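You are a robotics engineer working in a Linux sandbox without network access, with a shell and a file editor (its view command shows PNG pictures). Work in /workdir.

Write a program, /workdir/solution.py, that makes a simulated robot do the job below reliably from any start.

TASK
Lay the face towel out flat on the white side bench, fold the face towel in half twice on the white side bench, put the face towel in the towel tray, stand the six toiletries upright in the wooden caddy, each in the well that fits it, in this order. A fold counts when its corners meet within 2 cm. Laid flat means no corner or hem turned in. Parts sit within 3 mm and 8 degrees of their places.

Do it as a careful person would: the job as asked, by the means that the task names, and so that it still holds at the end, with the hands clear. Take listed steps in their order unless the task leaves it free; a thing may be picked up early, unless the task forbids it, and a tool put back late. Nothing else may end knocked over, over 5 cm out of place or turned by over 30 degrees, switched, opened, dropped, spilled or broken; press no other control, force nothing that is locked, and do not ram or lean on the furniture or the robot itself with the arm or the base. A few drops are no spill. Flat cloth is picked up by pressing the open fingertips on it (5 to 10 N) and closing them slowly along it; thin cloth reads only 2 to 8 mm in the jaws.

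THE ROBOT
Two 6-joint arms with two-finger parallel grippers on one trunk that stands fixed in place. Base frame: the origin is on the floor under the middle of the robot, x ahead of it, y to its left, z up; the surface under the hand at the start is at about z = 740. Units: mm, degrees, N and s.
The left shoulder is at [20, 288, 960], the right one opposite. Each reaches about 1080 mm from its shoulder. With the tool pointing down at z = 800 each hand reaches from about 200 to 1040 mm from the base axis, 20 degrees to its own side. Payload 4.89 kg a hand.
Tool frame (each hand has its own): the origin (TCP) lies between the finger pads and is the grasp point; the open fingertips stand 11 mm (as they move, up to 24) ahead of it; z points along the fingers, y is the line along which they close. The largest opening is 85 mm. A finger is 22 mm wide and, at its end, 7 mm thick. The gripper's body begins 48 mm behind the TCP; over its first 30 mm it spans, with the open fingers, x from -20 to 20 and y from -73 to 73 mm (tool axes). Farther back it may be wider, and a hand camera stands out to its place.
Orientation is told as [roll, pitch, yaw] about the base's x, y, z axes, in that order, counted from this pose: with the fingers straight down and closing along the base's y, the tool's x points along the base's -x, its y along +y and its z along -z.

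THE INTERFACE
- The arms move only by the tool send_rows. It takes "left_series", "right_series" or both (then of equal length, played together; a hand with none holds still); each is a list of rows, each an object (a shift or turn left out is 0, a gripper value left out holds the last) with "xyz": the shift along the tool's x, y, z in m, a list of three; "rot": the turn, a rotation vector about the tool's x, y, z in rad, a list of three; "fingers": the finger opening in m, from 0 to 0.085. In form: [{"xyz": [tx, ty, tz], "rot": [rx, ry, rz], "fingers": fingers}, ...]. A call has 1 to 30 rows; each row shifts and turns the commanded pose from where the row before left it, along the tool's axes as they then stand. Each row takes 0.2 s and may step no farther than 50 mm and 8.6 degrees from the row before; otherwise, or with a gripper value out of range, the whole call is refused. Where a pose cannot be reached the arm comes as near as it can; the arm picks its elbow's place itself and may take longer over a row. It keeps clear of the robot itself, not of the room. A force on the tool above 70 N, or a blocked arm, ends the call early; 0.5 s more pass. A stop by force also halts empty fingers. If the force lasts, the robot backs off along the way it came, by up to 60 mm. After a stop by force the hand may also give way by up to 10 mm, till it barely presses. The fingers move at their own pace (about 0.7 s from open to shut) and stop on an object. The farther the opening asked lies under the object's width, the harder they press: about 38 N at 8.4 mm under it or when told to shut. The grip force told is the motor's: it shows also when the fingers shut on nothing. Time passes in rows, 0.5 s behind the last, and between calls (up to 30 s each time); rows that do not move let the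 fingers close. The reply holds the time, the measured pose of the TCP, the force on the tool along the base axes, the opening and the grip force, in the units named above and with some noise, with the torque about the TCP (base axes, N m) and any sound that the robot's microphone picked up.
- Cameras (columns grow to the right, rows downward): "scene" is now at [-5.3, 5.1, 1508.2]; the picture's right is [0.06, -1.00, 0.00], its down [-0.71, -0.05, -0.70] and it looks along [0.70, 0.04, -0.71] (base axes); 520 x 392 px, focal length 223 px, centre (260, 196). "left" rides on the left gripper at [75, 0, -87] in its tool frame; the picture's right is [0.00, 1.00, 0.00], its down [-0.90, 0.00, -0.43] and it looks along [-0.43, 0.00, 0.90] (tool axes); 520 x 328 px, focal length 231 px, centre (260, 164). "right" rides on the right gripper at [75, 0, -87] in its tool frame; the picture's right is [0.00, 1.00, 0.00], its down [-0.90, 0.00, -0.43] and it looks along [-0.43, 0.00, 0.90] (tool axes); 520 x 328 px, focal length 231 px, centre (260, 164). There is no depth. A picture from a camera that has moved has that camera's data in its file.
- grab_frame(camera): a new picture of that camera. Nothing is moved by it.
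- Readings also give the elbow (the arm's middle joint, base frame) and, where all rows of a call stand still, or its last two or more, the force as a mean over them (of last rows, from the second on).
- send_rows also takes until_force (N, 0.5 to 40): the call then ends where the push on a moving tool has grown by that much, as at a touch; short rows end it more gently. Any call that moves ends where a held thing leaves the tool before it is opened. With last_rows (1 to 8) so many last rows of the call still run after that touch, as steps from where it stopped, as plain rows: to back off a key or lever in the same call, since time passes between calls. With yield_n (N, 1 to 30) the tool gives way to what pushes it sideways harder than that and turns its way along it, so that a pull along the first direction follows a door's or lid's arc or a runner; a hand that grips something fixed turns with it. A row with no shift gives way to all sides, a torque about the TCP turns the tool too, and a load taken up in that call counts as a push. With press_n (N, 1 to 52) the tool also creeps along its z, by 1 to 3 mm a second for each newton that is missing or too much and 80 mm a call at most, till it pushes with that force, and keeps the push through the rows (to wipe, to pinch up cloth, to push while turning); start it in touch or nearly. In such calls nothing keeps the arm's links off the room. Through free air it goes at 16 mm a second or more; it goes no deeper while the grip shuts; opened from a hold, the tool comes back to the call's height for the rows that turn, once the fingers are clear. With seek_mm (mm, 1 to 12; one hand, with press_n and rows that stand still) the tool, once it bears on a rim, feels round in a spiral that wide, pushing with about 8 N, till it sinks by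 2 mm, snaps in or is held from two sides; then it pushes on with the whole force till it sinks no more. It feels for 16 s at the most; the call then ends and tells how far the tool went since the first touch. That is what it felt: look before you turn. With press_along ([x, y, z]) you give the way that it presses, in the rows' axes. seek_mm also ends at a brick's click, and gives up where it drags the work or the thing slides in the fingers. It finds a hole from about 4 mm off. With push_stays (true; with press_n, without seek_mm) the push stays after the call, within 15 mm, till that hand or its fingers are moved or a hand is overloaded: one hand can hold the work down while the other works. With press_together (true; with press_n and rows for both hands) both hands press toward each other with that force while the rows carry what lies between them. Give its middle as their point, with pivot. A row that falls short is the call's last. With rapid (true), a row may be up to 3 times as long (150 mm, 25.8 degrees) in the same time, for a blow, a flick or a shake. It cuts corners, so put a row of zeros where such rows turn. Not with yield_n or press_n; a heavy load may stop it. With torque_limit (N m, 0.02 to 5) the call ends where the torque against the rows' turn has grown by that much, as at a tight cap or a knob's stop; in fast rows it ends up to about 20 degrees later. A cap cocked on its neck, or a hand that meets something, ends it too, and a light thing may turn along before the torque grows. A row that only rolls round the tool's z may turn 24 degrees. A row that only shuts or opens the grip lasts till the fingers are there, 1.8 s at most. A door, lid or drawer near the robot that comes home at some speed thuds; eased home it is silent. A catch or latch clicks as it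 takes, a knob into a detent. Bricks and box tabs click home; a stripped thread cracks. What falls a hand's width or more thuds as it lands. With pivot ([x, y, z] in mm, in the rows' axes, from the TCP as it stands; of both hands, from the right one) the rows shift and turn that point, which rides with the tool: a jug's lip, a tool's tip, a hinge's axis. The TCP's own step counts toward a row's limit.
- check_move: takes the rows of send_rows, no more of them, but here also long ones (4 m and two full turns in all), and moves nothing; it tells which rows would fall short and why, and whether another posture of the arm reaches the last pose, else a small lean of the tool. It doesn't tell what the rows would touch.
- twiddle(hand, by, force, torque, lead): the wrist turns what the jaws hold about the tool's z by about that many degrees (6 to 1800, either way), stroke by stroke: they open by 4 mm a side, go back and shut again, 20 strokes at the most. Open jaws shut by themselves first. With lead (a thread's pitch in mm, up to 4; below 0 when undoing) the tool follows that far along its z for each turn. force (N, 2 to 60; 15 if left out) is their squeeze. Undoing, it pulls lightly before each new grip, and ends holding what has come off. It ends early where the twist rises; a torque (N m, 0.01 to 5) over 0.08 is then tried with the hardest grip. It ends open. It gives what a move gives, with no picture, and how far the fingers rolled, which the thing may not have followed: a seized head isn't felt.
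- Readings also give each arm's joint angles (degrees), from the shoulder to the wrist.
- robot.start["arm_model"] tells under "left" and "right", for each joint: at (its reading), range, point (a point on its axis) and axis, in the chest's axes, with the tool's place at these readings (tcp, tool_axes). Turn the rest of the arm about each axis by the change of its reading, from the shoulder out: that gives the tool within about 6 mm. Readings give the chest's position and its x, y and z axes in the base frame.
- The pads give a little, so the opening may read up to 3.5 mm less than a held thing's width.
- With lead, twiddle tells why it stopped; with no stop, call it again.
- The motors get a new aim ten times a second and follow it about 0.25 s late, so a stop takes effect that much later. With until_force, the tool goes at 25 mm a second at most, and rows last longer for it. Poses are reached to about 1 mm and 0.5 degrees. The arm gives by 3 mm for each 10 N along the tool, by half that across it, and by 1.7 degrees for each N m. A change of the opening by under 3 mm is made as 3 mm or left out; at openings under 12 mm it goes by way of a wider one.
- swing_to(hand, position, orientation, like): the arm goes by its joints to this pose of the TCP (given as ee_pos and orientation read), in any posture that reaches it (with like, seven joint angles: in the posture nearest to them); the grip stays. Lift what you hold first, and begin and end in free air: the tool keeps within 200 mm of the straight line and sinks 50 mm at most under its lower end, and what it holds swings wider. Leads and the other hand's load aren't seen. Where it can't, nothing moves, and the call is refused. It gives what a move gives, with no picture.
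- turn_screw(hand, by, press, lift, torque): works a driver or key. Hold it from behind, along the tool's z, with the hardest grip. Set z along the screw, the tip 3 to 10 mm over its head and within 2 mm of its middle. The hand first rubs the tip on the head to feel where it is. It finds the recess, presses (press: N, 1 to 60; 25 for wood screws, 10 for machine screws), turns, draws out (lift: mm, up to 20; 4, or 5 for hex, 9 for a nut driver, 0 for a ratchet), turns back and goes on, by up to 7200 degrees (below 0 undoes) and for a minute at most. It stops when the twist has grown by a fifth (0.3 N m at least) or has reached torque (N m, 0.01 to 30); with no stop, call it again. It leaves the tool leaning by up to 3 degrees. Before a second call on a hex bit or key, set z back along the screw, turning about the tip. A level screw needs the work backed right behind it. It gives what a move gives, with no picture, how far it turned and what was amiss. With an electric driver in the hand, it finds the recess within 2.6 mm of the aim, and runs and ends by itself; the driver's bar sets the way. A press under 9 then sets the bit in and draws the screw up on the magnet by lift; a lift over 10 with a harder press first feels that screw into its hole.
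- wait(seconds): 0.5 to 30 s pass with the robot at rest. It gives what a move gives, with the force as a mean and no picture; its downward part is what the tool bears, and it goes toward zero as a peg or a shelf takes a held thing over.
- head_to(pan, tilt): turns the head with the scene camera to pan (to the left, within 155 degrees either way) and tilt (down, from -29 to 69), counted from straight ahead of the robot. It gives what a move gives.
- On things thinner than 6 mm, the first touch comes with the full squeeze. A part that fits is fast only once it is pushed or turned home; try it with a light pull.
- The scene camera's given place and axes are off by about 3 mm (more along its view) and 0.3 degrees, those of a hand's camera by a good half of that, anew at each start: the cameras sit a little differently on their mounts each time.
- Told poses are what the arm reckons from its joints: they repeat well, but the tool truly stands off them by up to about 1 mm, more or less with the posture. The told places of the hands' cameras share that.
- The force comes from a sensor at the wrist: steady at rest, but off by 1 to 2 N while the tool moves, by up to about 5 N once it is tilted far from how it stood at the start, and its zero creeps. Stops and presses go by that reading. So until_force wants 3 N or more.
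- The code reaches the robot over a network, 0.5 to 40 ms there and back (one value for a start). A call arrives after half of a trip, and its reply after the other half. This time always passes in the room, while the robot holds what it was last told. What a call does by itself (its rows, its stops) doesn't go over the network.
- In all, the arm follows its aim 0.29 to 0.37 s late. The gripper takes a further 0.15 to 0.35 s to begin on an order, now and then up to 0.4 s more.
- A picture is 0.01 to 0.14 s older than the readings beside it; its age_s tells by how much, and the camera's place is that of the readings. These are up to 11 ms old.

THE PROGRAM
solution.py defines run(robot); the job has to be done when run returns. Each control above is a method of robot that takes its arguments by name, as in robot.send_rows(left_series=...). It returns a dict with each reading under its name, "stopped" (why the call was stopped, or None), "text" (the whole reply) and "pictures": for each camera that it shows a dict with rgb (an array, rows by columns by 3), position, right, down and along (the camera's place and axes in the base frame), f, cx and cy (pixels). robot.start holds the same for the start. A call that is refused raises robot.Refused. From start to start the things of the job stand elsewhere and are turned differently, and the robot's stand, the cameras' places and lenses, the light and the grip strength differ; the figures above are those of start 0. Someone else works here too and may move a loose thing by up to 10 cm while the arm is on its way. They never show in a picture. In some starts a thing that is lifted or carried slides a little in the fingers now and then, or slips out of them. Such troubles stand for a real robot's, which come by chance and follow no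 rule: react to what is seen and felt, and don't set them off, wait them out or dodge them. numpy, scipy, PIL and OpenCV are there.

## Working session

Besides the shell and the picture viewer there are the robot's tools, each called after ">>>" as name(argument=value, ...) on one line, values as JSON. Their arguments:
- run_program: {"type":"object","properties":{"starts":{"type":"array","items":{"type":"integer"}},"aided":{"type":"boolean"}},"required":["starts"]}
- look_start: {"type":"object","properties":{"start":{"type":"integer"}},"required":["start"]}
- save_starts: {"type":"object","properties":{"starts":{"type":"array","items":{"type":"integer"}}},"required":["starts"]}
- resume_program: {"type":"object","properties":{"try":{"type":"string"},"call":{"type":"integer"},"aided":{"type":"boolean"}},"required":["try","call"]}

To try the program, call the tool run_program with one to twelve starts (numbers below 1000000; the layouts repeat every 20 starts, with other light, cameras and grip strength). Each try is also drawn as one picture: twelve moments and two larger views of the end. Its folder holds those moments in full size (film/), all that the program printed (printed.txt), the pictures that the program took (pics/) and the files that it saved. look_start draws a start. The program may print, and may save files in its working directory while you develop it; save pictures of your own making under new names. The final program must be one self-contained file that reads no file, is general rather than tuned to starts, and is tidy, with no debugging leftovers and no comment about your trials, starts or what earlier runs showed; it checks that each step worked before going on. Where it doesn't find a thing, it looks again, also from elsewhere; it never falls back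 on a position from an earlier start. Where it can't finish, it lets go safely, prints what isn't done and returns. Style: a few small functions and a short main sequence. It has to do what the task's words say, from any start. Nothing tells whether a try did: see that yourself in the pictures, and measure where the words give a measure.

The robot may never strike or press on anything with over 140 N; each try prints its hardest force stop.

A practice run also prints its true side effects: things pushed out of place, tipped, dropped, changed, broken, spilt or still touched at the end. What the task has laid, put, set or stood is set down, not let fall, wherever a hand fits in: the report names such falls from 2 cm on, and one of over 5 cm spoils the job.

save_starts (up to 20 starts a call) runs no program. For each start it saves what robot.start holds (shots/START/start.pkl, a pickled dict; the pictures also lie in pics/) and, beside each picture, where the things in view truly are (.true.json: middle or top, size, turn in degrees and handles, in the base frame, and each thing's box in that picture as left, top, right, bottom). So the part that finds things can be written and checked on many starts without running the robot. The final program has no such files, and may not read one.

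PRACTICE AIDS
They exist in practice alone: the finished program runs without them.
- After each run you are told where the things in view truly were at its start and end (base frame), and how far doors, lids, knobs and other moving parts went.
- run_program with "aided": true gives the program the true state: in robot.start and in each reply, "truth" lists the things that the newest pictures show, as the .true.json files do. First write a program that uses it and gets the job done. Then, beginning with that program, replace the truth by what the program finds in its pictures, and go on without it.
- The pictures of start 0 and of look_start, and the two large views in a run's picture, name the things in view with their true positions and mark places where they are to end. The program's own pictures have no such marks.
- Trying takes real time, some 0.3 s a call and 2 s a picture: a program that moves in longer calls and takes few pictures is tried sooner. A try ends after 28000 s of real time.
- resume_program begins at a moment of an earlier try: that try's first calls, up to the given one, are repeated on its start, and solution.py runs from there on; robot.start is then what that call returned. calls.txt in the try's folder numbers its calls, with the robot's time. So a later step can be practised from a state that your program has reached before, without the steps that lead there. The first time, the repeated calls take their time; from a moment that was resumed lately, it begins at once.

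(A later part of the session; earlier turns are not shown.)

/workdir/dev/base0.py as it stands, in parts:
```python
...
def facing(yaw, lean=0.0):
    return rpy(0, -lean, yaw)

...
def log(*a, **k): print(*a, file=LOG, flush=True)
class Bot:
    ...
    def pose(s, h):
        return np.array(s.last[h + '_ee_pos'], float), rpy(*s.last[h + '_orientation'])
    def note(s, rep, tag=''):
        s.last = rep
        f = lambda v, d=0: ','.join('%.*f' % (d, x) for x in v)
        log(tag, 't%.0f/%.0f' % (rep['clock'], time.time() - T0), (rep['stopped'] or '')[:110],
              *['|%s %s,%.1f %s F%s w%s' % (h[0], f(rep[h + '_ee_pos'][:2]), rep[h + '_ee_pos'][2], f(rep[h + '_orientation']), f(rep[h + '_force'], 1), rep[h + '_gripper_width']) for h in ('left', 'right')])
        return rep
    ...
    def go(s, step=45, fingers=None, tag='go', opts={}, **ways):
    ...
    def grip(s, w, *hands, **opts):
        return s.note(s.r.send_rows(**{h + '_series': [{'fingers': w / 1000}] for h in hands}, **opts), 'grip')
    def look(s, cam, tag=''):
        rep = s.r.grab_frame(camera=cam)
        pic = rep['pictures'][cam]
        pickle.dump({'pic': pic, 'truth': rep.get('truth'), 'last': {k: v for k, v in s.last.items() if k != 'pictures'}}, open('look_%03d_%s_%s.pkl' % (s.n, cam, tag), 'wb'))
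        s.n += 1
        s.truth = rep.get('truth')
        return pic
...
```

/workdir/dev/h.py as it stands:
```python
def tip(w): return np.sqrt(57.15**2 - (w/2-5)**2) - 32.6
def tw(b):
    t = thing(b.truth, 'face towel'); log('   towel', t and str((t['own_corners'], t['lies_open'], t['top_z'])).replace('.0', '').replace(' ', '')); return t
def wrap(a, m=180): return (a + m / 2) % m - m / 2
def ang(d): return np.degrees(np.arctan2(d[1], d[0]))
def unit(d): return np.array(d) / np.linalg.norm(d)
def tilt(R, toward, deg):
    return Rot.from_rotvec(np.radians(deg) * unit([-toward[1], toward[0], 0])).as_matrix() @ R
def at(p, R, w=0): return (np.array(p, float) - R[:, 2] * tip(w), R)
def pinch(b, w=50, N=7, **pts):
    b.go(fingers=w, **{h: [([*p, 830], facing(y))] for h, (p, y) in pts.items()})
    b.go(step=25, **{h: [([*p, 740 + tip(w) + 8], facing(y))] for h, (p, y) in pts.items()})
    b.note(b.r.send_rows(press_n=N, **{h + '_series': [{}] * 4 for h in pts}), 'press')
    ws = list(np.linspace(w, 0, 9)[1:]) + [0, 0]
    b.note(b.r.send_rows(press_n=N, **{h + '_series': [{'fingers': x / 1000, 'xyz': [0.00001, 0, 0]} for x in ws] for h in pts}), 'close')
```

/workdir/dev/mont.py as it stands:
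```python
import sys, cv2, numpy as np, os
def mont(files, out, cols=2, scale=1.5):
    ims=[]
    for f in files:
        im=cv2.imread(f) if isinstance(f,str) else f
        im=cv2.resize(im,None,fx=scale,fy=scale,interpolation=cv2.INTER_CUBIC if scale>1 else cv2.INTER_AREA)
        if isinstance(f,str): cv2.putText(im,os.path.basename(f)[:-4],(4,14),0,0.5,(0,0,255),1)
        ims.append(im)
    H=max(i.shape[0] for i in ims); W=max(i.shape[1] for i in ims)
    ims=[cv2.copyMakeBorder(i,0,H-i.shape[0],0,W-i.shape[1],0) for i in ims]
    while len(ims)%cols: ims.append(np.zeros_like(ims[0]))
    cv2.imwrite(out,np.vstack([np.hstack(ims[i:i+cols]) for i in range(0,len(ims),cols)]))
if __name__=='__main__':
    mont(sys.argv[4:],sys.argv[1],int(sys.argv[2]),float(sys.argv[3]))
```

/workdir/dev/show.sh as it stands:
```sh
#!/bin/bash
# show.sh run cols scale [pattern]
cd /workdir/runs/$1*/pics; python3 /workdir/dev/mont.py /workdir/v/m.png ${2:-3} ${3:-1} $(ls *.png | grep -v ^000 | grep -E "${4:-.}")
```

```bash
cd /workdir; cat runs/005*/log.txt; dev/show.sh 005 4 0.8
```

```text
go t2/4  |l 593,144,830.1 -0,0,-43 F0.2,0.5,0.4 w50.4 |r 560,-368,1036.1 0,-0,0 F-0.4,-0.3,0.2 w85.1
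go t3/8  |l 593,144,768.7 0,-0,-43 F-0.2,-0.4,1.7 w50.4 |r 560,-368,1036.1 0,-0,0 F-0.2,-0.3,0.2 w85.1
press t5/14  |l 593,144,766.3 0,-0,-43 F-0.9,1.1,5.1 w50.9 |r 560,-368,1036.2 0,-0,0 F0.1,-0.1,0.1 w85.1
close t7/24  |l 594,144,771.1 0,-0,-42 F1.4,0.7,6.2 w4.8 |r 560,-368,1036.2 0,-0,0 F-0.2,-0.2,0.2 w85.1
go t9/29  |l 585,151,798.2 -2,-25,-42 F-1.9,-0.5,1.1 w4.8 |r 560,-368,1036.1 0,0,0 F-0.3,-0.4,0.4 w85.1
   towel ([[782,130,745],[706,14,744],[758,18,767],[581,154,777]],0.24,809)
go t12/42  |l 585,152,798.7 -2,-25,-42 F-1.8,-1.0,1.0 w4.8 |r 773,122,929.5 -0,0,43 F-0.1,-0.5,0.1 w85.1
go t14/47  |l 585,152,798.6 -2,-25,-42 F-1.6,-0.5,0.8 w4.8 |r 774,121,829.9 0,-0,44 F-0.2,-0.4,0.6 w49.9
go t15/53  |l 585,152,798.7 -2,-25,-42 F-1.3,-0.9,1.2 w4.8 |r 774,122,769.1 0,-0,44 F-0.4,0.0,0.5 w50.4
press t16/59  |l 585,152,798.7 -2,-25,-42 F-1.4,-0.8,0.9 w4.8 |r 774,123,763.3 0,-0,44 F-0.8,-1.4,6.4 w50.4
close t24/93  |l 585,152,798.7 -2,-25,-42 F-1.7,-0.5,1.0 w4.8 |r 774,123,766.7 0,0,44 F-0.8,1.7,7.2 w6.4
   towel ([[782,131,745],[706,14,744],[756,21,765],[581,154,777]],0.23,809)
go t26/104  |l 592,143,899.3 -2,-25,-42 F-1.2,-1.0,0.8 w4.8 |r 773,121,896.0 -0,0,43 F-0.8,-0.1,-0.1 w6.1
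go t30/122  |l 599,160,1090.3 0,-0,-0 F-0.4,0.2,-0.7 w4.0 |r 680,-21,1089.6 0,0,0 F-0.3,0.1,0.0 w6.1
   towel ([[689,-21,1068],[633,-38,804],[633,6,928],[586,160,1072]],0.13,1088)
go t31/130  |l 600,159,1089.9 -0,0,0 F-0.7,-3.0,-0.2 w4.0 |r 599,-79,1089.0 0,-0,0 F0.6,2.6,0.3 w7.7
   towel ([[608,-80,1067],[541,-41,809],[568,57,909],[587,159,1072]],0.15,1088)
go t35/148  |l 450,160,820.2 -0,0,0 F-1.2,-3.8,0.4 w4.0 |r 449,-81,822.0 0,-0,-0 F0.2,4.0,0.3 w7.7
   towel ([[459,-83,800],[403,-48,538],[429,55,637],[437,160,803]],0.14,821)
go t38/163  |l 651,161,790.8 0,-0,-0 F-1.3,-2.9,0.0 w4.0 |r 649,-79,789.0 -0,0,-0 F-0.1,3.1,-0.1 w7.7
   towel ([[658,-80,767],[466,-14,606],[485,68,740],[638,160,773]],0.45,789)
go t41/177  |l 880,162,775.3 -0,0,0 F-1.6,-2.9,1.5 w4.0 |r 880,-78,773.9 0,0,0 F0.3,2.9,0.6 w7.2
   towel ([[889,-79,752],[581,-22,748],[716,67,748],[867,161,757]],0.64,776)
grip t42/185  |l 880,163,775.2 0,0,0 F-0.1,0.6,-0.3 w40.0 |r 880,-80,772.8 0,0,0 F-0.5,-0.3,0.7 w40.3
   towel ([[887,-98,745],[581,-22,748],[717,67,748],[895,184,746]],0.7,775)
go t44/192  |l 890,160,849.9 -0,-0,0 F-0.4,0.5,-0.5 w40.0 |r 890,-80,849.9 0,0,0 F0.3,-0.2,0.3 w40.3
go t47/197  |l 720,39,980.2 0,20,0 F0.0,0.6,-0.3 w85.1 |r 598,-348,979.4 0,-0,-0 F-0.4,-0.1,0.5 w84.8
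   towel ([[881,-118,743],[581,-22,748],[717,67,748],[896,185,747]],0.73,774)
```

View /workdir/v/m.png

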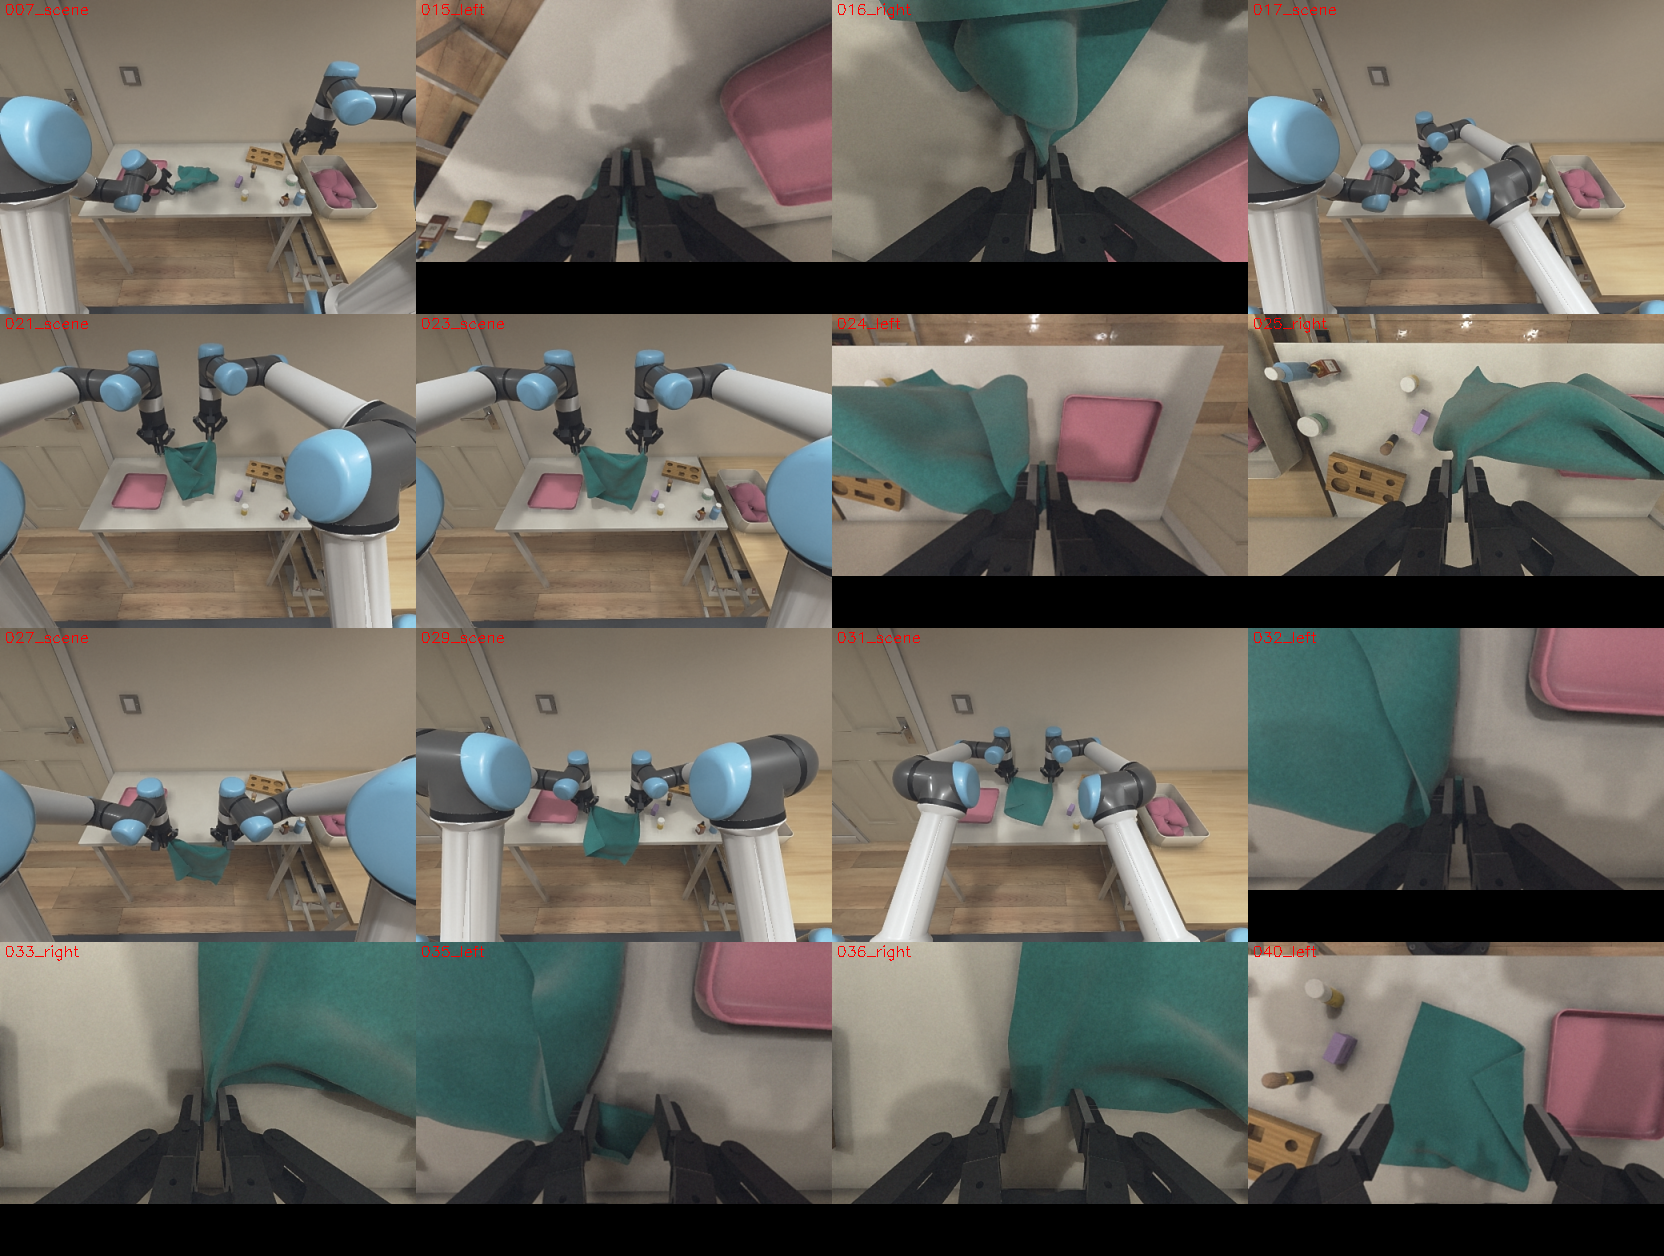

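```bash
cd /workdir/dev; cat >> h.py <<'EOF'
def pinch2(b, w=40, N=7, n=5, z0=742, **pts):
    b.go(step=45, fingers=w, **{h: [([*p, 850], facing(y)), ([*p, z0 + tip(w) + 3], facing(y))] for h, (p, y) in pts.items()})
    b.note(b.r.send_rows(press_n=N, **{h + '_series': [{}] * 2 for h in pts}), 'press')
    ws = list(np.linspace(w, 0, n + 1)[1:])
    b.note(b.r.send_rows(**{h + '_series': [{'fingers': x / 1000, 'xyz': [0, 0, -0.0003]} for x in ws] + [{}, {}] for h in pts}), 'close')
def corner(C, i, inset=22):
    d = unit(unit((C[(i + 1) % 4] - C[i])[:2]) + unit((C[(i - 1) % 4] - C[i])[:2]))
    return C[i][:2] + d * inset, wrap(ang(d))
def survey(b, x=720, y=40):
    b.go(left=[([x, y, 980], facing(0, -20))], right=[([600, -350, 980], facing(0))], fingers=85)
    b.look('left'); return np.array(tw(b)['own_corners'])
EOF
cat > e4.py <<'EOF'
def run(robot):
    b = Bot(robot)
    b.last = robot.wait(seconds=0.5)
    pl, yl = np.array([896 - 16, 185 - 15.]), 45
    pr, yr = np.array([881 - 14, -118 + 17.]), -50
    b.go(left=[([*pl, 900], facing(yl))], right=[([*pr, 900], facing(yr))], fingers=40)
    pinch2(b, left=(pl, yl), right=(pr, yr))
    b.look('left'); b.look('right'); tw(b)
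    half = 125; y0 = 35
    both = lambda *pts, a=45: dict(left=[at([x, y0 + half, z], facing(a)) for x, z in pts], right=[at([x, y0 - half, z], facing(-a)) for x, z in pts])
    b.go(step=40, **both((820, 850), (640, 1070)))
    b.look('scene'); tw(b)
    half = 145
    b.go(step=5, **both((640, 1070)), opts=dict(until_force=3))
    half = (b.pose('left')[0][1] - b.pose('right')[0][1]) / 2 - 1
    b.look('scene'); b.look('left'); b.look('right'); tw(b)
    b.go(step=40, **both((450, 1060), (450, 790)))
    b.look('scene'); tw(b)
    b.go(step=30, **both((650, 765), (830, 752)))
    b.look('left'); b.look('right'); tw(b)
    b.grip(30, 'left', 'right')
    b.look('left'); b.look('right'); tw(b)
    b.go(step=40, **both((830, 850)))
    C = survey(b, 690, 35)
EOF
cat base0.py h.py e4.py > ../solution.py
```

```text
(no output)
```

>>> resume_program(try="runs/005_start3", call=35, aided=true)

```text
start 3: the program ran to its end; ended at 79 s after 24 calls; force stops 0; side effects: none; picture: runs/006_start3/film.png
truly, at the start (base frame, mm): face towel middle [696.0, 48.0, 763.0], its own corners [[782.0, 131.0, 745.0], [707.0, 14.0, 744.0], [763.0, 14.0, 758.0], [584.0, 152.0, 743.0]], 24% lying open; towel tray top [715.0, 317.0, 744.0], turned -93.0 degrees; wooden caddy middle [845.0, -333.0, 751.0], turned 69.0 degrees; toner bottle middle [554.0, -411.0, 782.0], turned 21.0 degrees; face oil bottle middle [548.0, -347.0, 777.0], turned -160.0 degrees; mask brush middle [714.0, -237.0, 779.0], turned -75.0 degrees; mask jar middle [673.0, -420.0, 758.0], turned 98.0 degrees; wrapped face soap middle [665.0, -162.0, 759.0], turned 151.0 degrees; balm stick middle [576.0, -176.0, 767.0], turned 95.0 degrees; towel tray middle [715.0, 317.0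, 751.0], turned -93.0 degrees; pink pyjama shorts middle [621.0, -566.0, 781.0], its own corners (two of the hem, then the upper outer ends) [[577.0, -551.0, 745.0], [585.0, -662.0, 746.0], [698.0, -666.0, 745.0], [721.0, -537.0, 747.0]], the middle of its top edge [649.0, -632.0, 745.0], 17% lying open; washing basket middle [625.0, -586.0, 780.0], turned -90.0 degrees; light switch rocker middle [985.0, 350.0, 1143.0], turned to 7.0 degrees (shut -7.0, open 7.0)
truly, at the end (base frame, mm): face towel middle [732.0, 51.0, 747.0], its own corners [[847.0, -127.0, 755.0], [548.0, -47.0, 748.0], [687.0, 52.0, 748.0], [775.0, 170.0, 743.0]], 68% lying open; white side bench top [747.0, 40.0, 740.0], turned 90.0 degrees; towel tray top [712.0, 321.0, 744.0], turned -93.0 degrees; wooden caddy middle [845.0, -333.0, 751.0], turned 69.0 degrees; toner bottle middle [554.0, -411.0, 782.0], turned 21.0 degrees; face oil bottle middle [548.0, -347.0, 777.0], turned -160.0 degrees; mask brush middle [714.0, -237.0, 779.0], turned -75.0 degrees; mask jar middle [673.0, -420.0, 758.0], turned 98.0 degrees; wrapped face soap middle [665.0, -162.0, 759.0], turned 151.0 degrees; balm stick middle [576.0, -176.0, 767.0], turned 95.0 degrees; pink pyjama shorts middle [621.0, -566.0, 781.0], its own corners (two of the hem, then the upper outer ends) [[577.0, -551.0, 745.0], [585.0, -662.0, 746.0], [698.0, -666.0, 745.0], [721.0, -537.0, 747.0]], the middle of its top edge [649.0, -632.0, 745.0], 17% lying open; washing basket middle [625.0, -586.0, 780.0], turned -90.0 degrees; towel tray middle [712.0, 321.0, 751.0], turned -93.0 degrees
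truly, parts that move: light switch rocker turns from -7 (shut) to 7 (open) degrees: 7 at the start, 7 to 7 on the way, 7 at the end
```

```bash
cd /workdir; cat runs/006*/log.txt; dev/show.sh 006 4 0.8
```

```text
go t52/173  |l 880,168,898.9 0,0,45 F0.0,0.4,0.0 w40.0 |r 866,-103,899.4 -0,-0,-50 F-0.4,0.0,0.3 w40.0
go t54/179  |l 880,170,769.8 -0,-0,45 F-1.1,0.5,4.1 w40.3 |r 868,-100,767.8 0,0,-50 F-0.5,0.1,0.4 w40.0
press t55/182  |l 880,170,769.3 -1,-0,45 F-1.0,-0.2,5.8 w40.3 |r 868,-100,765.7 0,0,-50 F-1.1,-0.8,6.5 w40.3
close t63/220  |l 880,169,771.2 -0,-0,45 F1.7,-2.1,5.6 w2.9 |r 868,-99,767.3 0,0,-50 F1.0,1.8,7.3 w8.8
   towel ([[880,-116,754],[586,-26,748],[718,67,748],[884,195,744]],0.68,771)
go t66/236  |l 641,160,1092.5 0,-0,45 F0.1,-0.1,-0.7 w2.9 |r 639,-89,1090.4 -0,-0,-45 F0.3,-0.1,-0.4 w4.8
   towel ([[654,-105,1078],[564,-36,807],[621,53,935],[617,173,991]],0.24,1087)
go t68/243  |l 640,180,1094.3 0,0,45 F0.0,-0.8,-0.4 w2.9 |r 640,-110,1095.1 0,-0,-45 F-0.3,0.5,-0.3 w4.8
   towel ([[654,-126,1083],[590,-38,810],[619,51,952],[625,164,992]],0.17,1089)
go t71/262  |l 450,178,813.5 -0,0,45 F-0.2,-0.2,-0.1 w2.9 |r 450,-109,814.5 -0,0,-45 F0.0,0.2,0.5 w4.8
   towel ([[464,-124,803],[415,-39,529],[436,54,668],[440,165,710]],0.15,809)
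go t74/280  |l 830,178,776.6 -0,0,45 F-1.2,-0.3,-0.1 w2.9 |r 830,-110,775.5 -0,0,-45 F-0.2,1.1,0.2 w4.8
   towel ([[844,-126,763],[548,-47,748],[687,52,748],[766,168,743]],0.66,771)
grip t76/287  |l 830,179,776.6 0,-0,45 F-0.5,0.4,-0.3 w30.1 |r 830,-110,775.4 -0,0,-45 F-0.4,-0.1,0.4 w29.6
   towel ([[847,-127,755],[548,-47,748],[687,52,748],[773,169,743]],0.68,775)
go t77/292  |l 830,180,874.2 -0,0,45 F-0.2,0.5,-1.0 w30.1 |r 830,-109,874.0 -0,0,-45 F-0.4,-0.2,-0.1 w29.6
go t79/295  |l 689,35,980.9 0,20,-0 F-0.3,0.3,-0.4 w84.8 |r 600,-351,978.7 -0,-0,0 F0.3,-0.1,0.4 w85.1
   towel ([[847,-127,755],[548,-47,748],[687,52,748],[775,170,743]],0.68,777)
```

View /workdir/v/m.png

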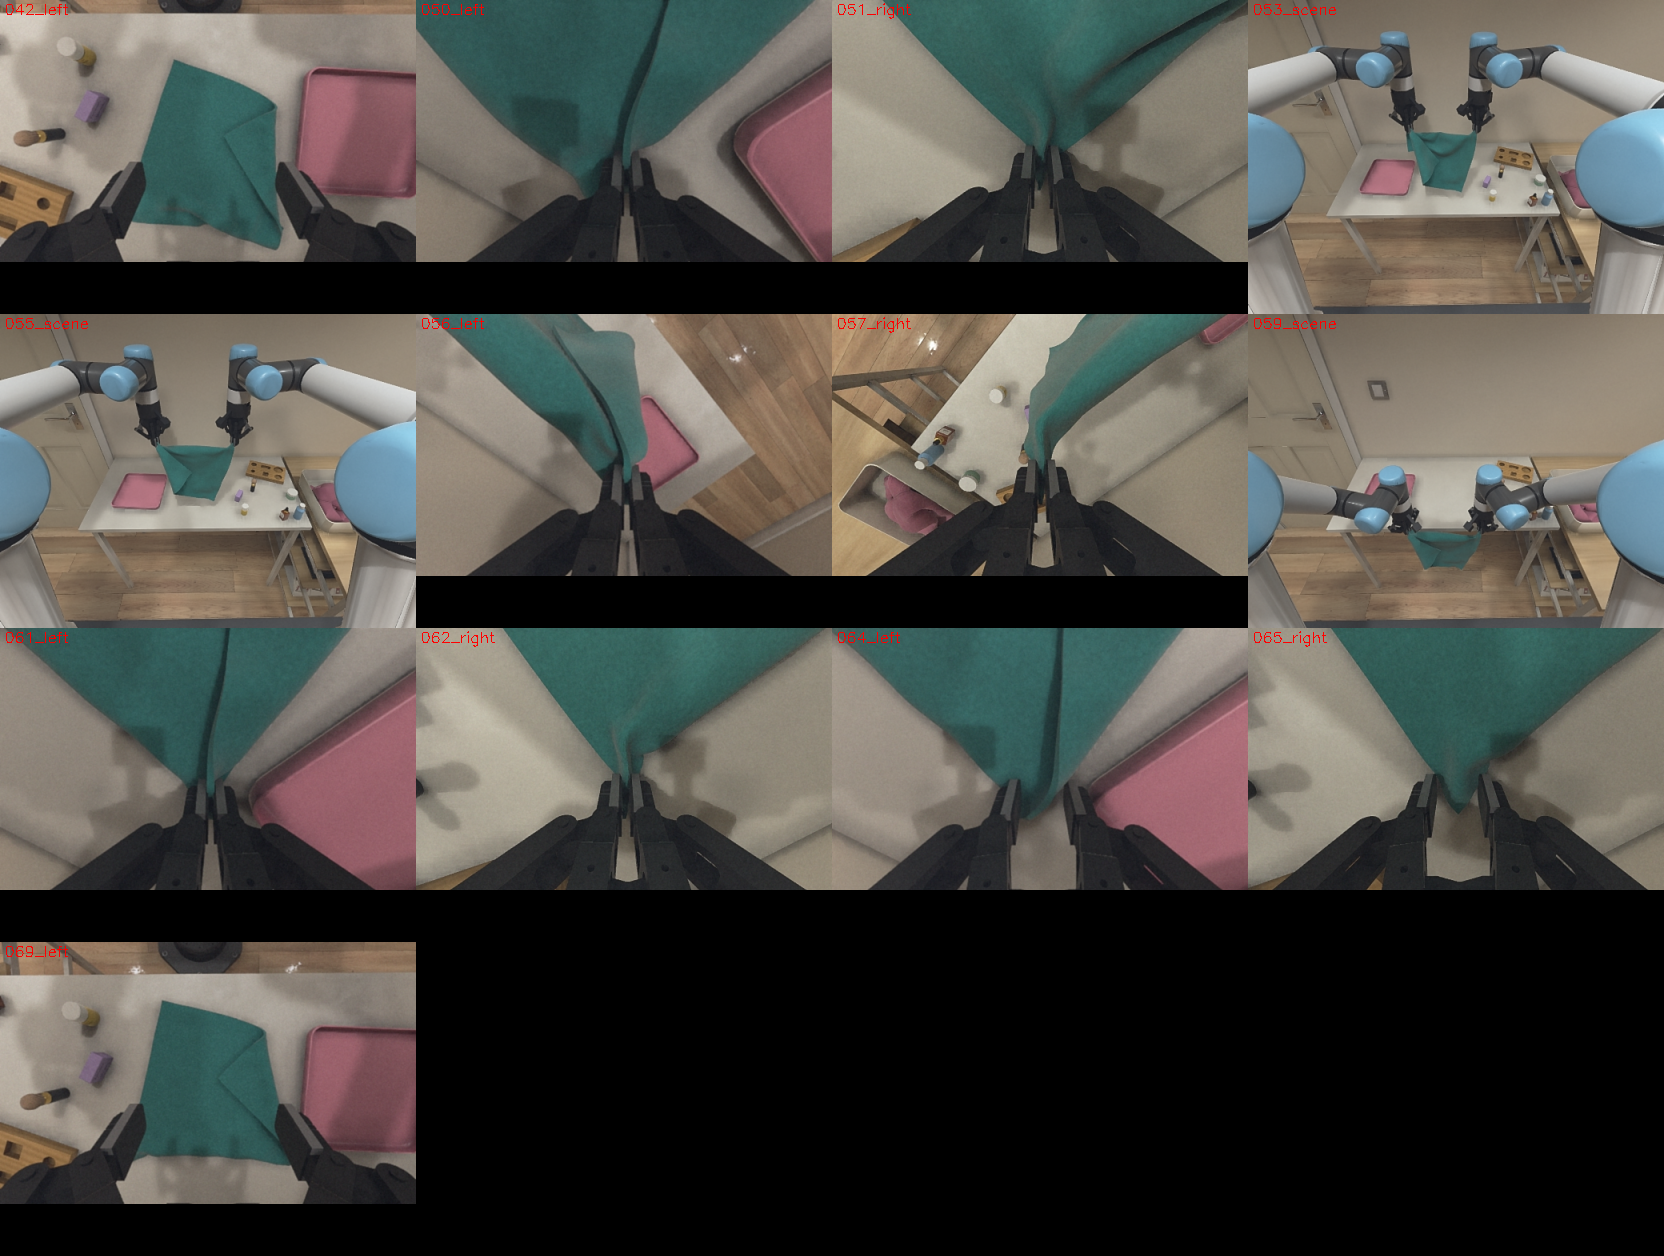

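```bash
cd /workdir/dev; cat >> h.py <<'EOF'
def pinch2(b, w=40, N=6, z0=742, **pts):
    b.go(step=45, fingers=w, **{h: [([*p, 850], facing(y)), ([*p, z0 + tip(w) + 2], facing(y))] for h, (p, y) in pts.items()})
    b.note(b.r.send_rows(press_n=N, **{h + '_series': [{}] * 2 for h in pts}), 'press')
    b.note(b.r.send_rows(**{h + '_series': [{'fingers': 0}] for h in pts}), 'close')
EOF
cat > e5.py <<'EOF'
def run(robot):
    b = Bot(robot)
    b.last = robot.wait(seconds=0.5)
    C = np.array([[881,-118,743],[581,-22,748],[640,250,748],[930,160,747.]])
    (pr, yr), (pl, yl) = corner(C, 0), corner(C, 1)
    b.go(left=[([*pl, 900], facing(yl))], right=[([*pr, 900], facing(yr))], fingers=40)
    pinch2(b, left=(pl, yl), right=(pr, yr))
    b.look('left'); b.look('right'); tw(b)
    half = 125; y0 = 35
    both = lambda *pts, a=45: dict(left=[at([x, y0 + half, z], facing(a)) for x, z in pts], right=[at([x, y0 - half, z], facing(-a)) for x, z in pts])
    b.go(step=45, left=[at([*pl + [10, 40], 1000], facing(yl)), at([640, y0 + half, 1070], facing(45))], right=[at([*pr + [-20, 50], 1000], facing(yr)), at([640, y0 - half, 1070], facing(-45))])
    b.look('scene'); tw(b)
    half = 150
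    b.go(step=5, **both((640, 1070)), opts=dict(until_force=3))
    half = (b.pose('left')[0][1] - b.pose('right')[0][1]) / 2 - 1
    b.look('scene'); b.look('left'); b.look('right'); tw(b)
    b.go(step=45, **both((450, 1060), (450, 790), (650, 765), (830, 750)))
    b.look('left'); b.look('right'); tw(b)
    b.grip(40, 'left', 'right')
    b.look('left'); b.look('right'); tw(b)
    b.go(step=40, **both((830, 850)))
    C = survey(b, 690, 35)
EOF
cat base0.py h.py e5.py > ../solution.py
```

```text
(no output)
```

>>> resume_program(try="runs/005_start3", call=35, aided=true)

```text
start 3: the program ran to its end; ended at 83 s after 24 calls; force stops 0; side effects: none; picture: runs/007_start3/film.png
truly, at the start (base frame, mm): face towel middle [696.0, 48.0, 763.0], its own corners [[782.0, 131.0, 745.0], [707.0, 14.0, 744.0], [763.0, 14.0, 758.0], [584.0, 152.0, 743.0]], 24% lying open; towel tray top [715.0, 317.0, 744.0], turned -93.0 degrees; wooden caddy middle [845.0, -333.0, 751.0], turned 69.0 degrees; toner bottle middle [554.0, -411.0, 782.0], turned 21.0 degrees; face oil bottle middle [548.0, -347.0, 777.0], turned -160.0 degrees; mask brush middle [714.0, -237.0, 779.0], turned -75.0 degrees; mask jar middle [673.0, -420.0, 758.0], turned 98.0 degrees; wrapped face soap middle [665.0, -162.0, 759.0], turned 151.0 degrees; balm stick middle [576.0, -176.0, 767.0], turned 95.0 degrees; towel tray middle [715.0, 317.0, 751.0], turned -93.0 degrees; pink pyjama shorts middle [621.0, -566.0, 781.0], its own corners (two of the hem, then the upper outer ends) [[577.0, -551.0, 745.0], [585.0, -662.0, 746.0], [698.0, -666.0, 745.0], [721.0, -537.0, 747.0]], the middle of its top edge [649.0, -632.0, 745.0], 17% lying open; washing basket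 middle [625.0, -586.0, 780.0], turned -90.0 degrees; light switch rocker middle [985.0, 350.0, 1143.0], turned to 7.0 degrees (shut -7.0, open 7.0)
truly, at the end (base frame, mm): face towel middle [616.0, -82.0, 747.0], its own corners [[850.0, -115.0, 754.0], [547.0, -150.0, 787.0], [466.0, -37.0, 659.0], [553.0, -147.0, 743.0]], 44% lying open; white side bench top [747.0, 40.0, 740.0], turned 90.0 degrees; towel tray top [703.0, 329.0, 744.0], turned -94.0 degrees; wooden caddy middle [845.0, -333.0, 751.0], turned 69.0 degrees; toner bottle middle [554.0, -411.0, 782.0], turned 21.0 degrees; face oil bottle middle [548.0, -347.0, 777.0], turned -160.0 degrees; mask brush middle [714.0, -237.0, 779.0], turned -75.0 degrees; mask jar middle [673.0, -420.0, 758.0], turned 98.0 degrees; wrapped face soap middle [665.0, -162.0, 759.0], turned 151.0 degrees; balm stick middle [576.0, -176.0, 767.0], turned 95.0 degrees; pink pyjama shorts middle [621.0, -566.0, 781.0], its own corners (two of the hem, then the upper outer ends) [[577.0, -551.0, 745.0], [585.0, -662.0, 746.0], [698.0, -666.0, 745.0], [721.0, -537.0, 747.0]], the middle of its top edge [649.0, -632.0, 745.0], 17% lying open; washing basket middle [625.0, -586.0, 780.0], turned -90.0 degrees; towel tray middle [703.0, 329.0, 751.0], turned -94.0 degrees
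truly, parts that move: light switch rocker turns from -7 (shut) to 7 (open) degrees: 7 at the start, 7 to 7 on the way, 7 at the end
```

```bash
cd /workdir; cat runs/007*/log.txt; dev/show.sh 007 4 0.8
```

```text
go t52/5  |l 599,-12,900.3 -0,0,30 F-0.7,0.2,0.0 w40.0 |r 870,-100,899.2 0,-0,-59 F-0.3,-0.1,0.1 w40.0
go t53/7  |l 600,-11,767.4 -0,0,30 F-0.4,0.6,2.0 w40.0 |r 869,-99,766.9 -0,0,-59 F0.0,0.0,1.6 w40.0
press t54/10  |l 600,-11,766.8 -0,0,30 F-1.2,0.7,4.7 w40.3 |r 870,-99,765.6 0,0,-59 F-0.1,-0.3,4.5 w40.3
close t56/16  |l 601,-12,768.3 -0,-0,30 F1.4,-0.2,6.6 w0.0 |r 869,-98,767.0 -0,0,-59 F-2.1,0.4,6.6 w4.5
   towel ([[880,-119,751],[586,-29,742],[718,66,748],[895,183,747]],0.67,775)
go t57/22 stopped in row 3 (left hand): the held thing left the tool; the commanded pose is now the measured one |l 605,6,872.5 0,0,30 F-0.2,0.3,-0.8 w0.0 |r 861,-78,872.6 -0,0,-59 F-0.2,0.3,-0.2 w4.5
   towel ([[872,-99,856],[598,-43,749],[725,60,748],[888,174,747]],0.64,861)
go t64/51  |l 621,89,977.7 0,-0,37 F-0.2,0.5,-0.1 w0.0 |r 757,-95,978.1 -0,-0,-52 F-0.1,-0.4,-0.2 w4.5
go t70/78  |l 638,173,1083.1 0,0,44 F-0.4,0.2,-0.6 w0.0 |r 654,-113,1083.5 -0,0,-46 F0.0,0.0,-0.2 w4.5
go t72/84  |l 640,184,1097.2 0,0,45 F-0.2,-0.3,-0.5 w0.0 |r 640,-115,1097.6 -0,-0,-45 F0.0,-0.1,0.0 w4.5
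   towel ([[656,-133,1082],[643,-154,815],[677,32,743],[593,-84,810]],0.22,1086)
go t77/105  |l 830,184,773.5 0,0,45 F-0.3,0.3,-0.6 w0.0 |r 830,-112,774.4 0,0,-45 F-1.2,0.2,0.9 w4.5
   towel ([[847,-129,758],[546,-145,784],[478,-38,656],[553,-147,743]],0.42,784)
grip t78/111  |l 830,184,774.1 0,0,45 F-0.2,0.2,-0.1 w40.0 |r 830,-112,774.2 0,0,-45 F-0.7,0.0,0.5 w40.3
   towel ([[850,-115,754],[547,-150,787],[465,-37,659],[553,-147,743]],0.44,787)
go t80/116  |l 830,184,873.8 0,-0,45 F0.1,-0.1,0.2 w40.0 |r 830,-114,874.4 0,0,-45 F-0.3,-0.2,0.3 w40.3
go t83/119  |l 690,35,980.6 -0,20,0 F0.4,0.8,-0.3 w85.1 |r 600,-349,980.2 -0,-0,0 F0.0,0.0,0.2 w85.1
   towel ([[850,-115,754],[547,-150,787],[466,-37,659],[553,-147,743]],0.44,787)
```

View /workdir/v/m.png

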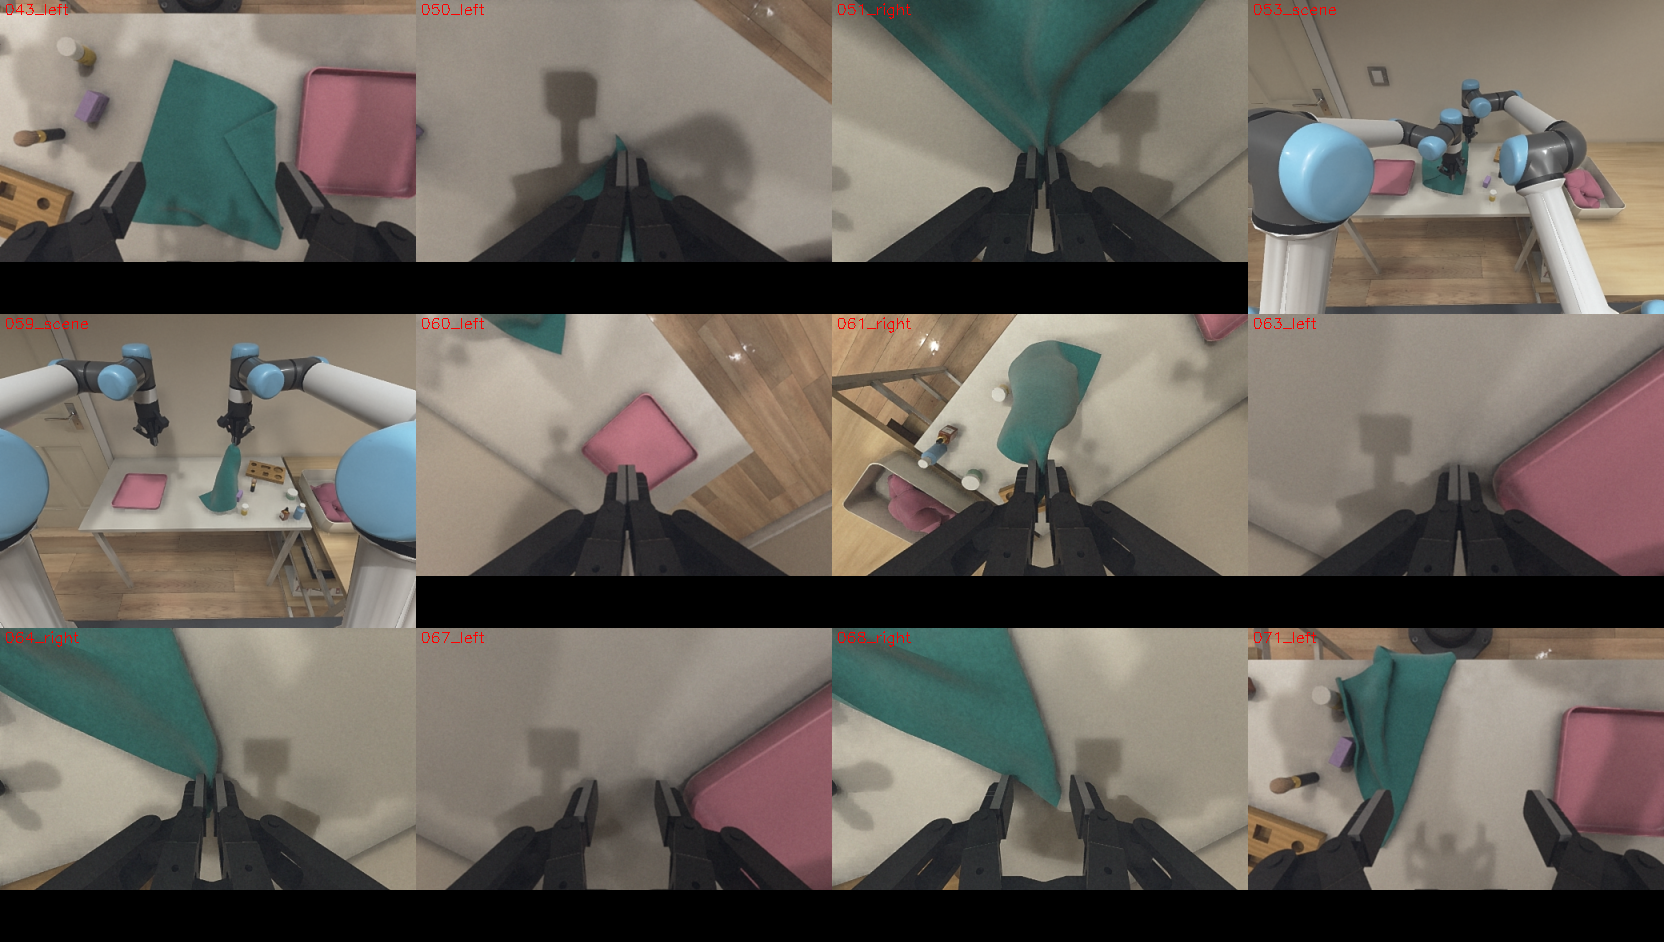

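```bash
cd /workdir/dev; cat >> h.py <<'EOF'
def press_close(b, hands, w, N, n, wig=0.0012):
    b.note(b.r.send_rows(press_n=N, **{h + '_series': [{}] * 2 for h in hands}), 'press')
    ws = list(np.linspace(w, 0, n + 1)[1:]) + [0, 0]
    b.note(b.r.send_rows(press_n=N, **{h + '_series': [{'fingers': x / 1000, 'xyz': [wig * (-1) ** i, 0, 0]} for i, x in enumerate(ws)] for h in hands}), 'close')
EOF
cat > e6.py <<'EOF'
def run(robot):
    b = Bot(robot)
    b.last = robot.wait(seconds=0.5)
    C = np.array([[881,-118,743],[581,-22,748],[640,250,748],[930,160,747.]])
    first = True
    for w, inset, turn, N, n in [(40, 22, 0, 7, 8), (50, 30, 0, 7, 8), (50, 12, 90, 7, 8), (30, 20, 0, 7, 8), (40, 26, 45, 7, 8), (40, 22, 0, 10, 8), (40, 22, 0, 7, 4), (40,22,0,4,8)]:
        log('VARIANT', w, inset, turn, N, n)
        (pr, yr), (pl, yl) = corner(C, 0, inset), corner(C, 1, inset)
        yl -= turn; yr += turn
        if first: b.go(left=[([*pl, 900], facing(yl))], right=[([*pr, 900], facing(yr))], fingers=w); first = False
        pts = dict(left=(pl, yl), right=(pr, yr))
        b.go(step=45, fingers=w, **{h: [([*p, 790], facing(y)), ([*p, 742 + tip(w) + 3], facing(y))] for h, (p, y) in pts.items()})
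        press_close(b, pts, w, N, n)
        b.go(step=15, **{h: [([*p, 790], facing(y))] for h, (p, y) in pts.items()})
        b.look('left'); b.look('right'); tw(b)
        b.go(step=45, fingers=50, **{h: [([*p, 790.5], facing(y)), ([*p, 791], facing(y)), ([*p, 792], facing(y)), ([*p, 800], facing(y))] for h, (p, y) in pts.items()})
        b.look('right'); C[:2] = np.array(tw(b)['own_corners'])[:2]
EOF
cat base0.py h.py e6.py > ../solution.py
```

```text
(no output)
```

>>> resume_program(try="runs/005_start3", call=35, aided=true)

```text
start 3: the program ran to its end; ended at 123 s after 66 calls; force stops 0; side effects: none; picture: runs/008_start3/film.png
truly, at the start (base frame, mm): face towel middle [696.0, 48.0, 763.0], its own corners [[782.0, 131.0, 745.0], [707.0, 14.0, 744.0], [763.0, 14.0, 758.0], [584.0, 152.0, 743.0]], 24% lying open; towel tray top [715.0, 317.0, 744.0], turned -93.0 degrees; wooden caddy middle [845.0, -333.0, 751.0], turned 69.0 degrees; toner bottle middle [554.0, -411.0, 782.0], turned 21.0 degrees; face oil bottle middle [548.0, -347.0, 777.0], turned -160.0 degrees; mask brush middle [714.0, -237.0, 779.0], turned -75.0 degrees; mask jar middle [673.0, -420.0, 758.0], turned 98.0 degrees; wrapped face soap middle [665.0, -162.0, 759.0], turned 151.0 degrees; balm stick middle [576.0, -176.0, 767.0], turned 95.0 degrees; towel tray middle [715.0, 317.0, 751.0], turned -93.0 degrees; pink pyjama shorts middle [621.0, -566.0, 781.0], its own corners (two of the hem, then the upper outer ends) [[577.0, -551.0, 745.0], [585.0, -662.0, 746.0], [698.0, -666.0, 745.0], [721.0, -537.0, 747.0]], the middle of its top edge [649.0, -632.0, 745.0], 17% lying open; washing basket middle [625.0, -586.0, 780.0], turned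 -90.0 degrees; light switch rocker middle [985.0, 350.0, 1143.0], turned to 7.0 degrees (shut -7.0, open 7.0)
truly, at the end (base frame, mm): face towel middle [758.0, 10.0, 747.0], its own corners [[868.0, -164.0, 767.0], [575.0, -107.0, 743.0], [694.0, 16.0, 748.0], [866.0, 132.0, 745.0]], 75% lying open; white side bench top [747.0, 40.0, 740.0], turned 90.0 degrees; wooden caddy middle [845.0, -333.0, 751.0], turned 69.0 degrees; face oil bottle middle [548.0, -347.0, 777.0], turned -160.0 degrees; mask brush middle [714.0, -237.0, 779.0], turned -75.0 degrees; wrapped face soap middle [665.0, -162.0, 759.0], turned 151.0 degrees; balm stick middle [576.0, -176.0, 767.0], turned 95.0 degrees; towel tray middle [715.0, 317.0, 751.0], turned -93.0 degrees
truly, parts that move: light switch rocker turns from -7 (shut) to 7 (open) degrees: 7 at the start, 7 to 7 on the way, 7 at the end
```

```bash
cd /workdir; cat runs/008*/log.txt | grep -E "VAR|close|towel|790.[0-9] |789.[0-9] |held" | cut -c1-200; cd runs/008*; python3 - <<'EOF'
import glob,pickle,sys,cv2
sys.path.insert(0,'/workdir/dev')
from mont import mont
fs=sorted(glob.glob('look*'))
ims=[pickle.load(open(f,'rb'))['pic']['rgb'][60:300,140:380,::-1].copy() for i,f in enumerate(fs)]
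mont(ims,'/workdir/v/m.png',6,1.1)
EOF
```

```text
VARIANT 40 22 0 7 8
close t58/22  |l 601,-12,768.1 -0,0,30 F1.7,-1.4,6.9 w3.2 |r 868,-98,767.1 -0,0,-59 F-4.1,1.3,6.2 w4.8
go t59/27 stopped in row 2 (left hand): the held thing left the tool; the commanded pose is now the measured one |l 599,-10,786.2 0,-0,30 F-0.4,0.5,-0.7 w0.0 |r 871,-101,786.4 0,0,-59 F-0.3,-0.1,-0.1 
   towel ([[882,-121,773],[587,-34,748],[719,65,748],[892,181,747]],0.7,776)
   towel ([[884,-127,744],[586,-34,748],[719,65,748],[892,181,747]],0.74,775)
VARIANT 50 30 0 7 8
close t65/46  |l 613,-20,768.6 -1,0,31 F1.4,-1.7,6.9 w6.1 |r 867,-100,767.0 -0,0,-58 F-4.2,1.0,8.2 w7.7
   towel ([[878,-128,779],[593,-37,763],[719,60,748],[884,174,745]],0.67,780)
   towel ([[875,-134,748],[582,-39,744],[719,60,748],[884,174,745]],0.74,775)
VARIANT 50 12 90 7 8
close t75/74  |l 596,-33,767.9 1,-0,-60 F8.0,0.0,7.7 w7.2 |r 866,-122,767.4 0,0,31 F-6.5,3.2,7.2 w5.6
   towel ([[871,-125,764],[587,-34,763],[702,47,748],[879,165,744]],0.75,772)
   towel ([[869,-146,744],[568,-51,746],[702,47,748],[879,165,744]],0.79,772)
VARIANT 30 20 0 7 8
close t86/103  |l 586,-42,768.4 -1,-0,29 F1.1,-1.3,7.4 w0.0 |r 858,-128,767.0 0,-0,-60 F-1.8,1.2,7.5 w4.0
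   towel ([[869,-145,773],[571,-63,743],[703,45,748],[877,161,745]],0.76,773)
   towel ([[870,-146,750],[571,-63,743],[703,45,748],[877,161,745]],0.78,773)
VARIANT 40 26 45 7 8
close t94/122  |l 594,-49,768.2 0,-0,-14 F-0.5,2.0,6.4 w6.7 |r 856,-123,767.1 0,0,-13 F-1.7,0.7,7.4 w6.7
   towel ([[874,-131,761],[577,-47,762],[697,34,748],[874,151,746]],0.73,777)
   towel ([[867,-156,743],[567,-73,743],[698,34,748],[874,152,746]],0.79,773)
VARIANT 40 22 0 10 8
close t103/146  |l 588,-62,768.2 -0,0,31 F1.0,-1.1,9.1 w6.1 |r 854,-135,767.3 0,0,-58 F-3.1,0.5,9.6 w6.7
go t104/149 stopped in row 2 (left hand): the held thing left the tool; the commanded pose is now the measured one |l 584,-61,784.3 0,0,31 F0.0,0.0,-0.5 w0.0 |r 857,-139,784.5 0,-0,-58 F0.1,0.0,0.0 w6
   towel ([[867,-159,771],[573,-87,743],[697,29,748],[871,141,745]],0.75,774)
   towel ([[866,-160,759],[573,-87,743],[697,29,748],[871,142,745]],0.77,774)
VARIANT 40 22 0 7 4
close t111/168  |l 593,-76,768.3 -0,-0,32 F0.9,0.2,5.3 w5.6 |r 854,-140,766.8 0,0,-58 F-1.8,1.5,7.9 w4.5
   towel ([[863,-161,781],[573,-88,756],[696,23,748],[869,136,745]],0.7,781)
   towel ([[868,-162,765],[575,-98,743],[696,23,748],[869,137,745]],0.75,774)
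VARIANT 40 22 0 4 8
close t119/190  |l 593,-86,768.3 -0,-0,34 F0.5,0.5,4.3 w5.1 |r 856,-143,767.4 -0,0,-56 F-1.1,0.9,3.3 w6.4
   towel ([[865,-163,781],[575,-98,757],[694,16,748],[866,132,745]],0.7,785)
   towel ([[868,-164,767],[575,-107,743],[694,16,748],[866,132,745]],0.75,774)
```

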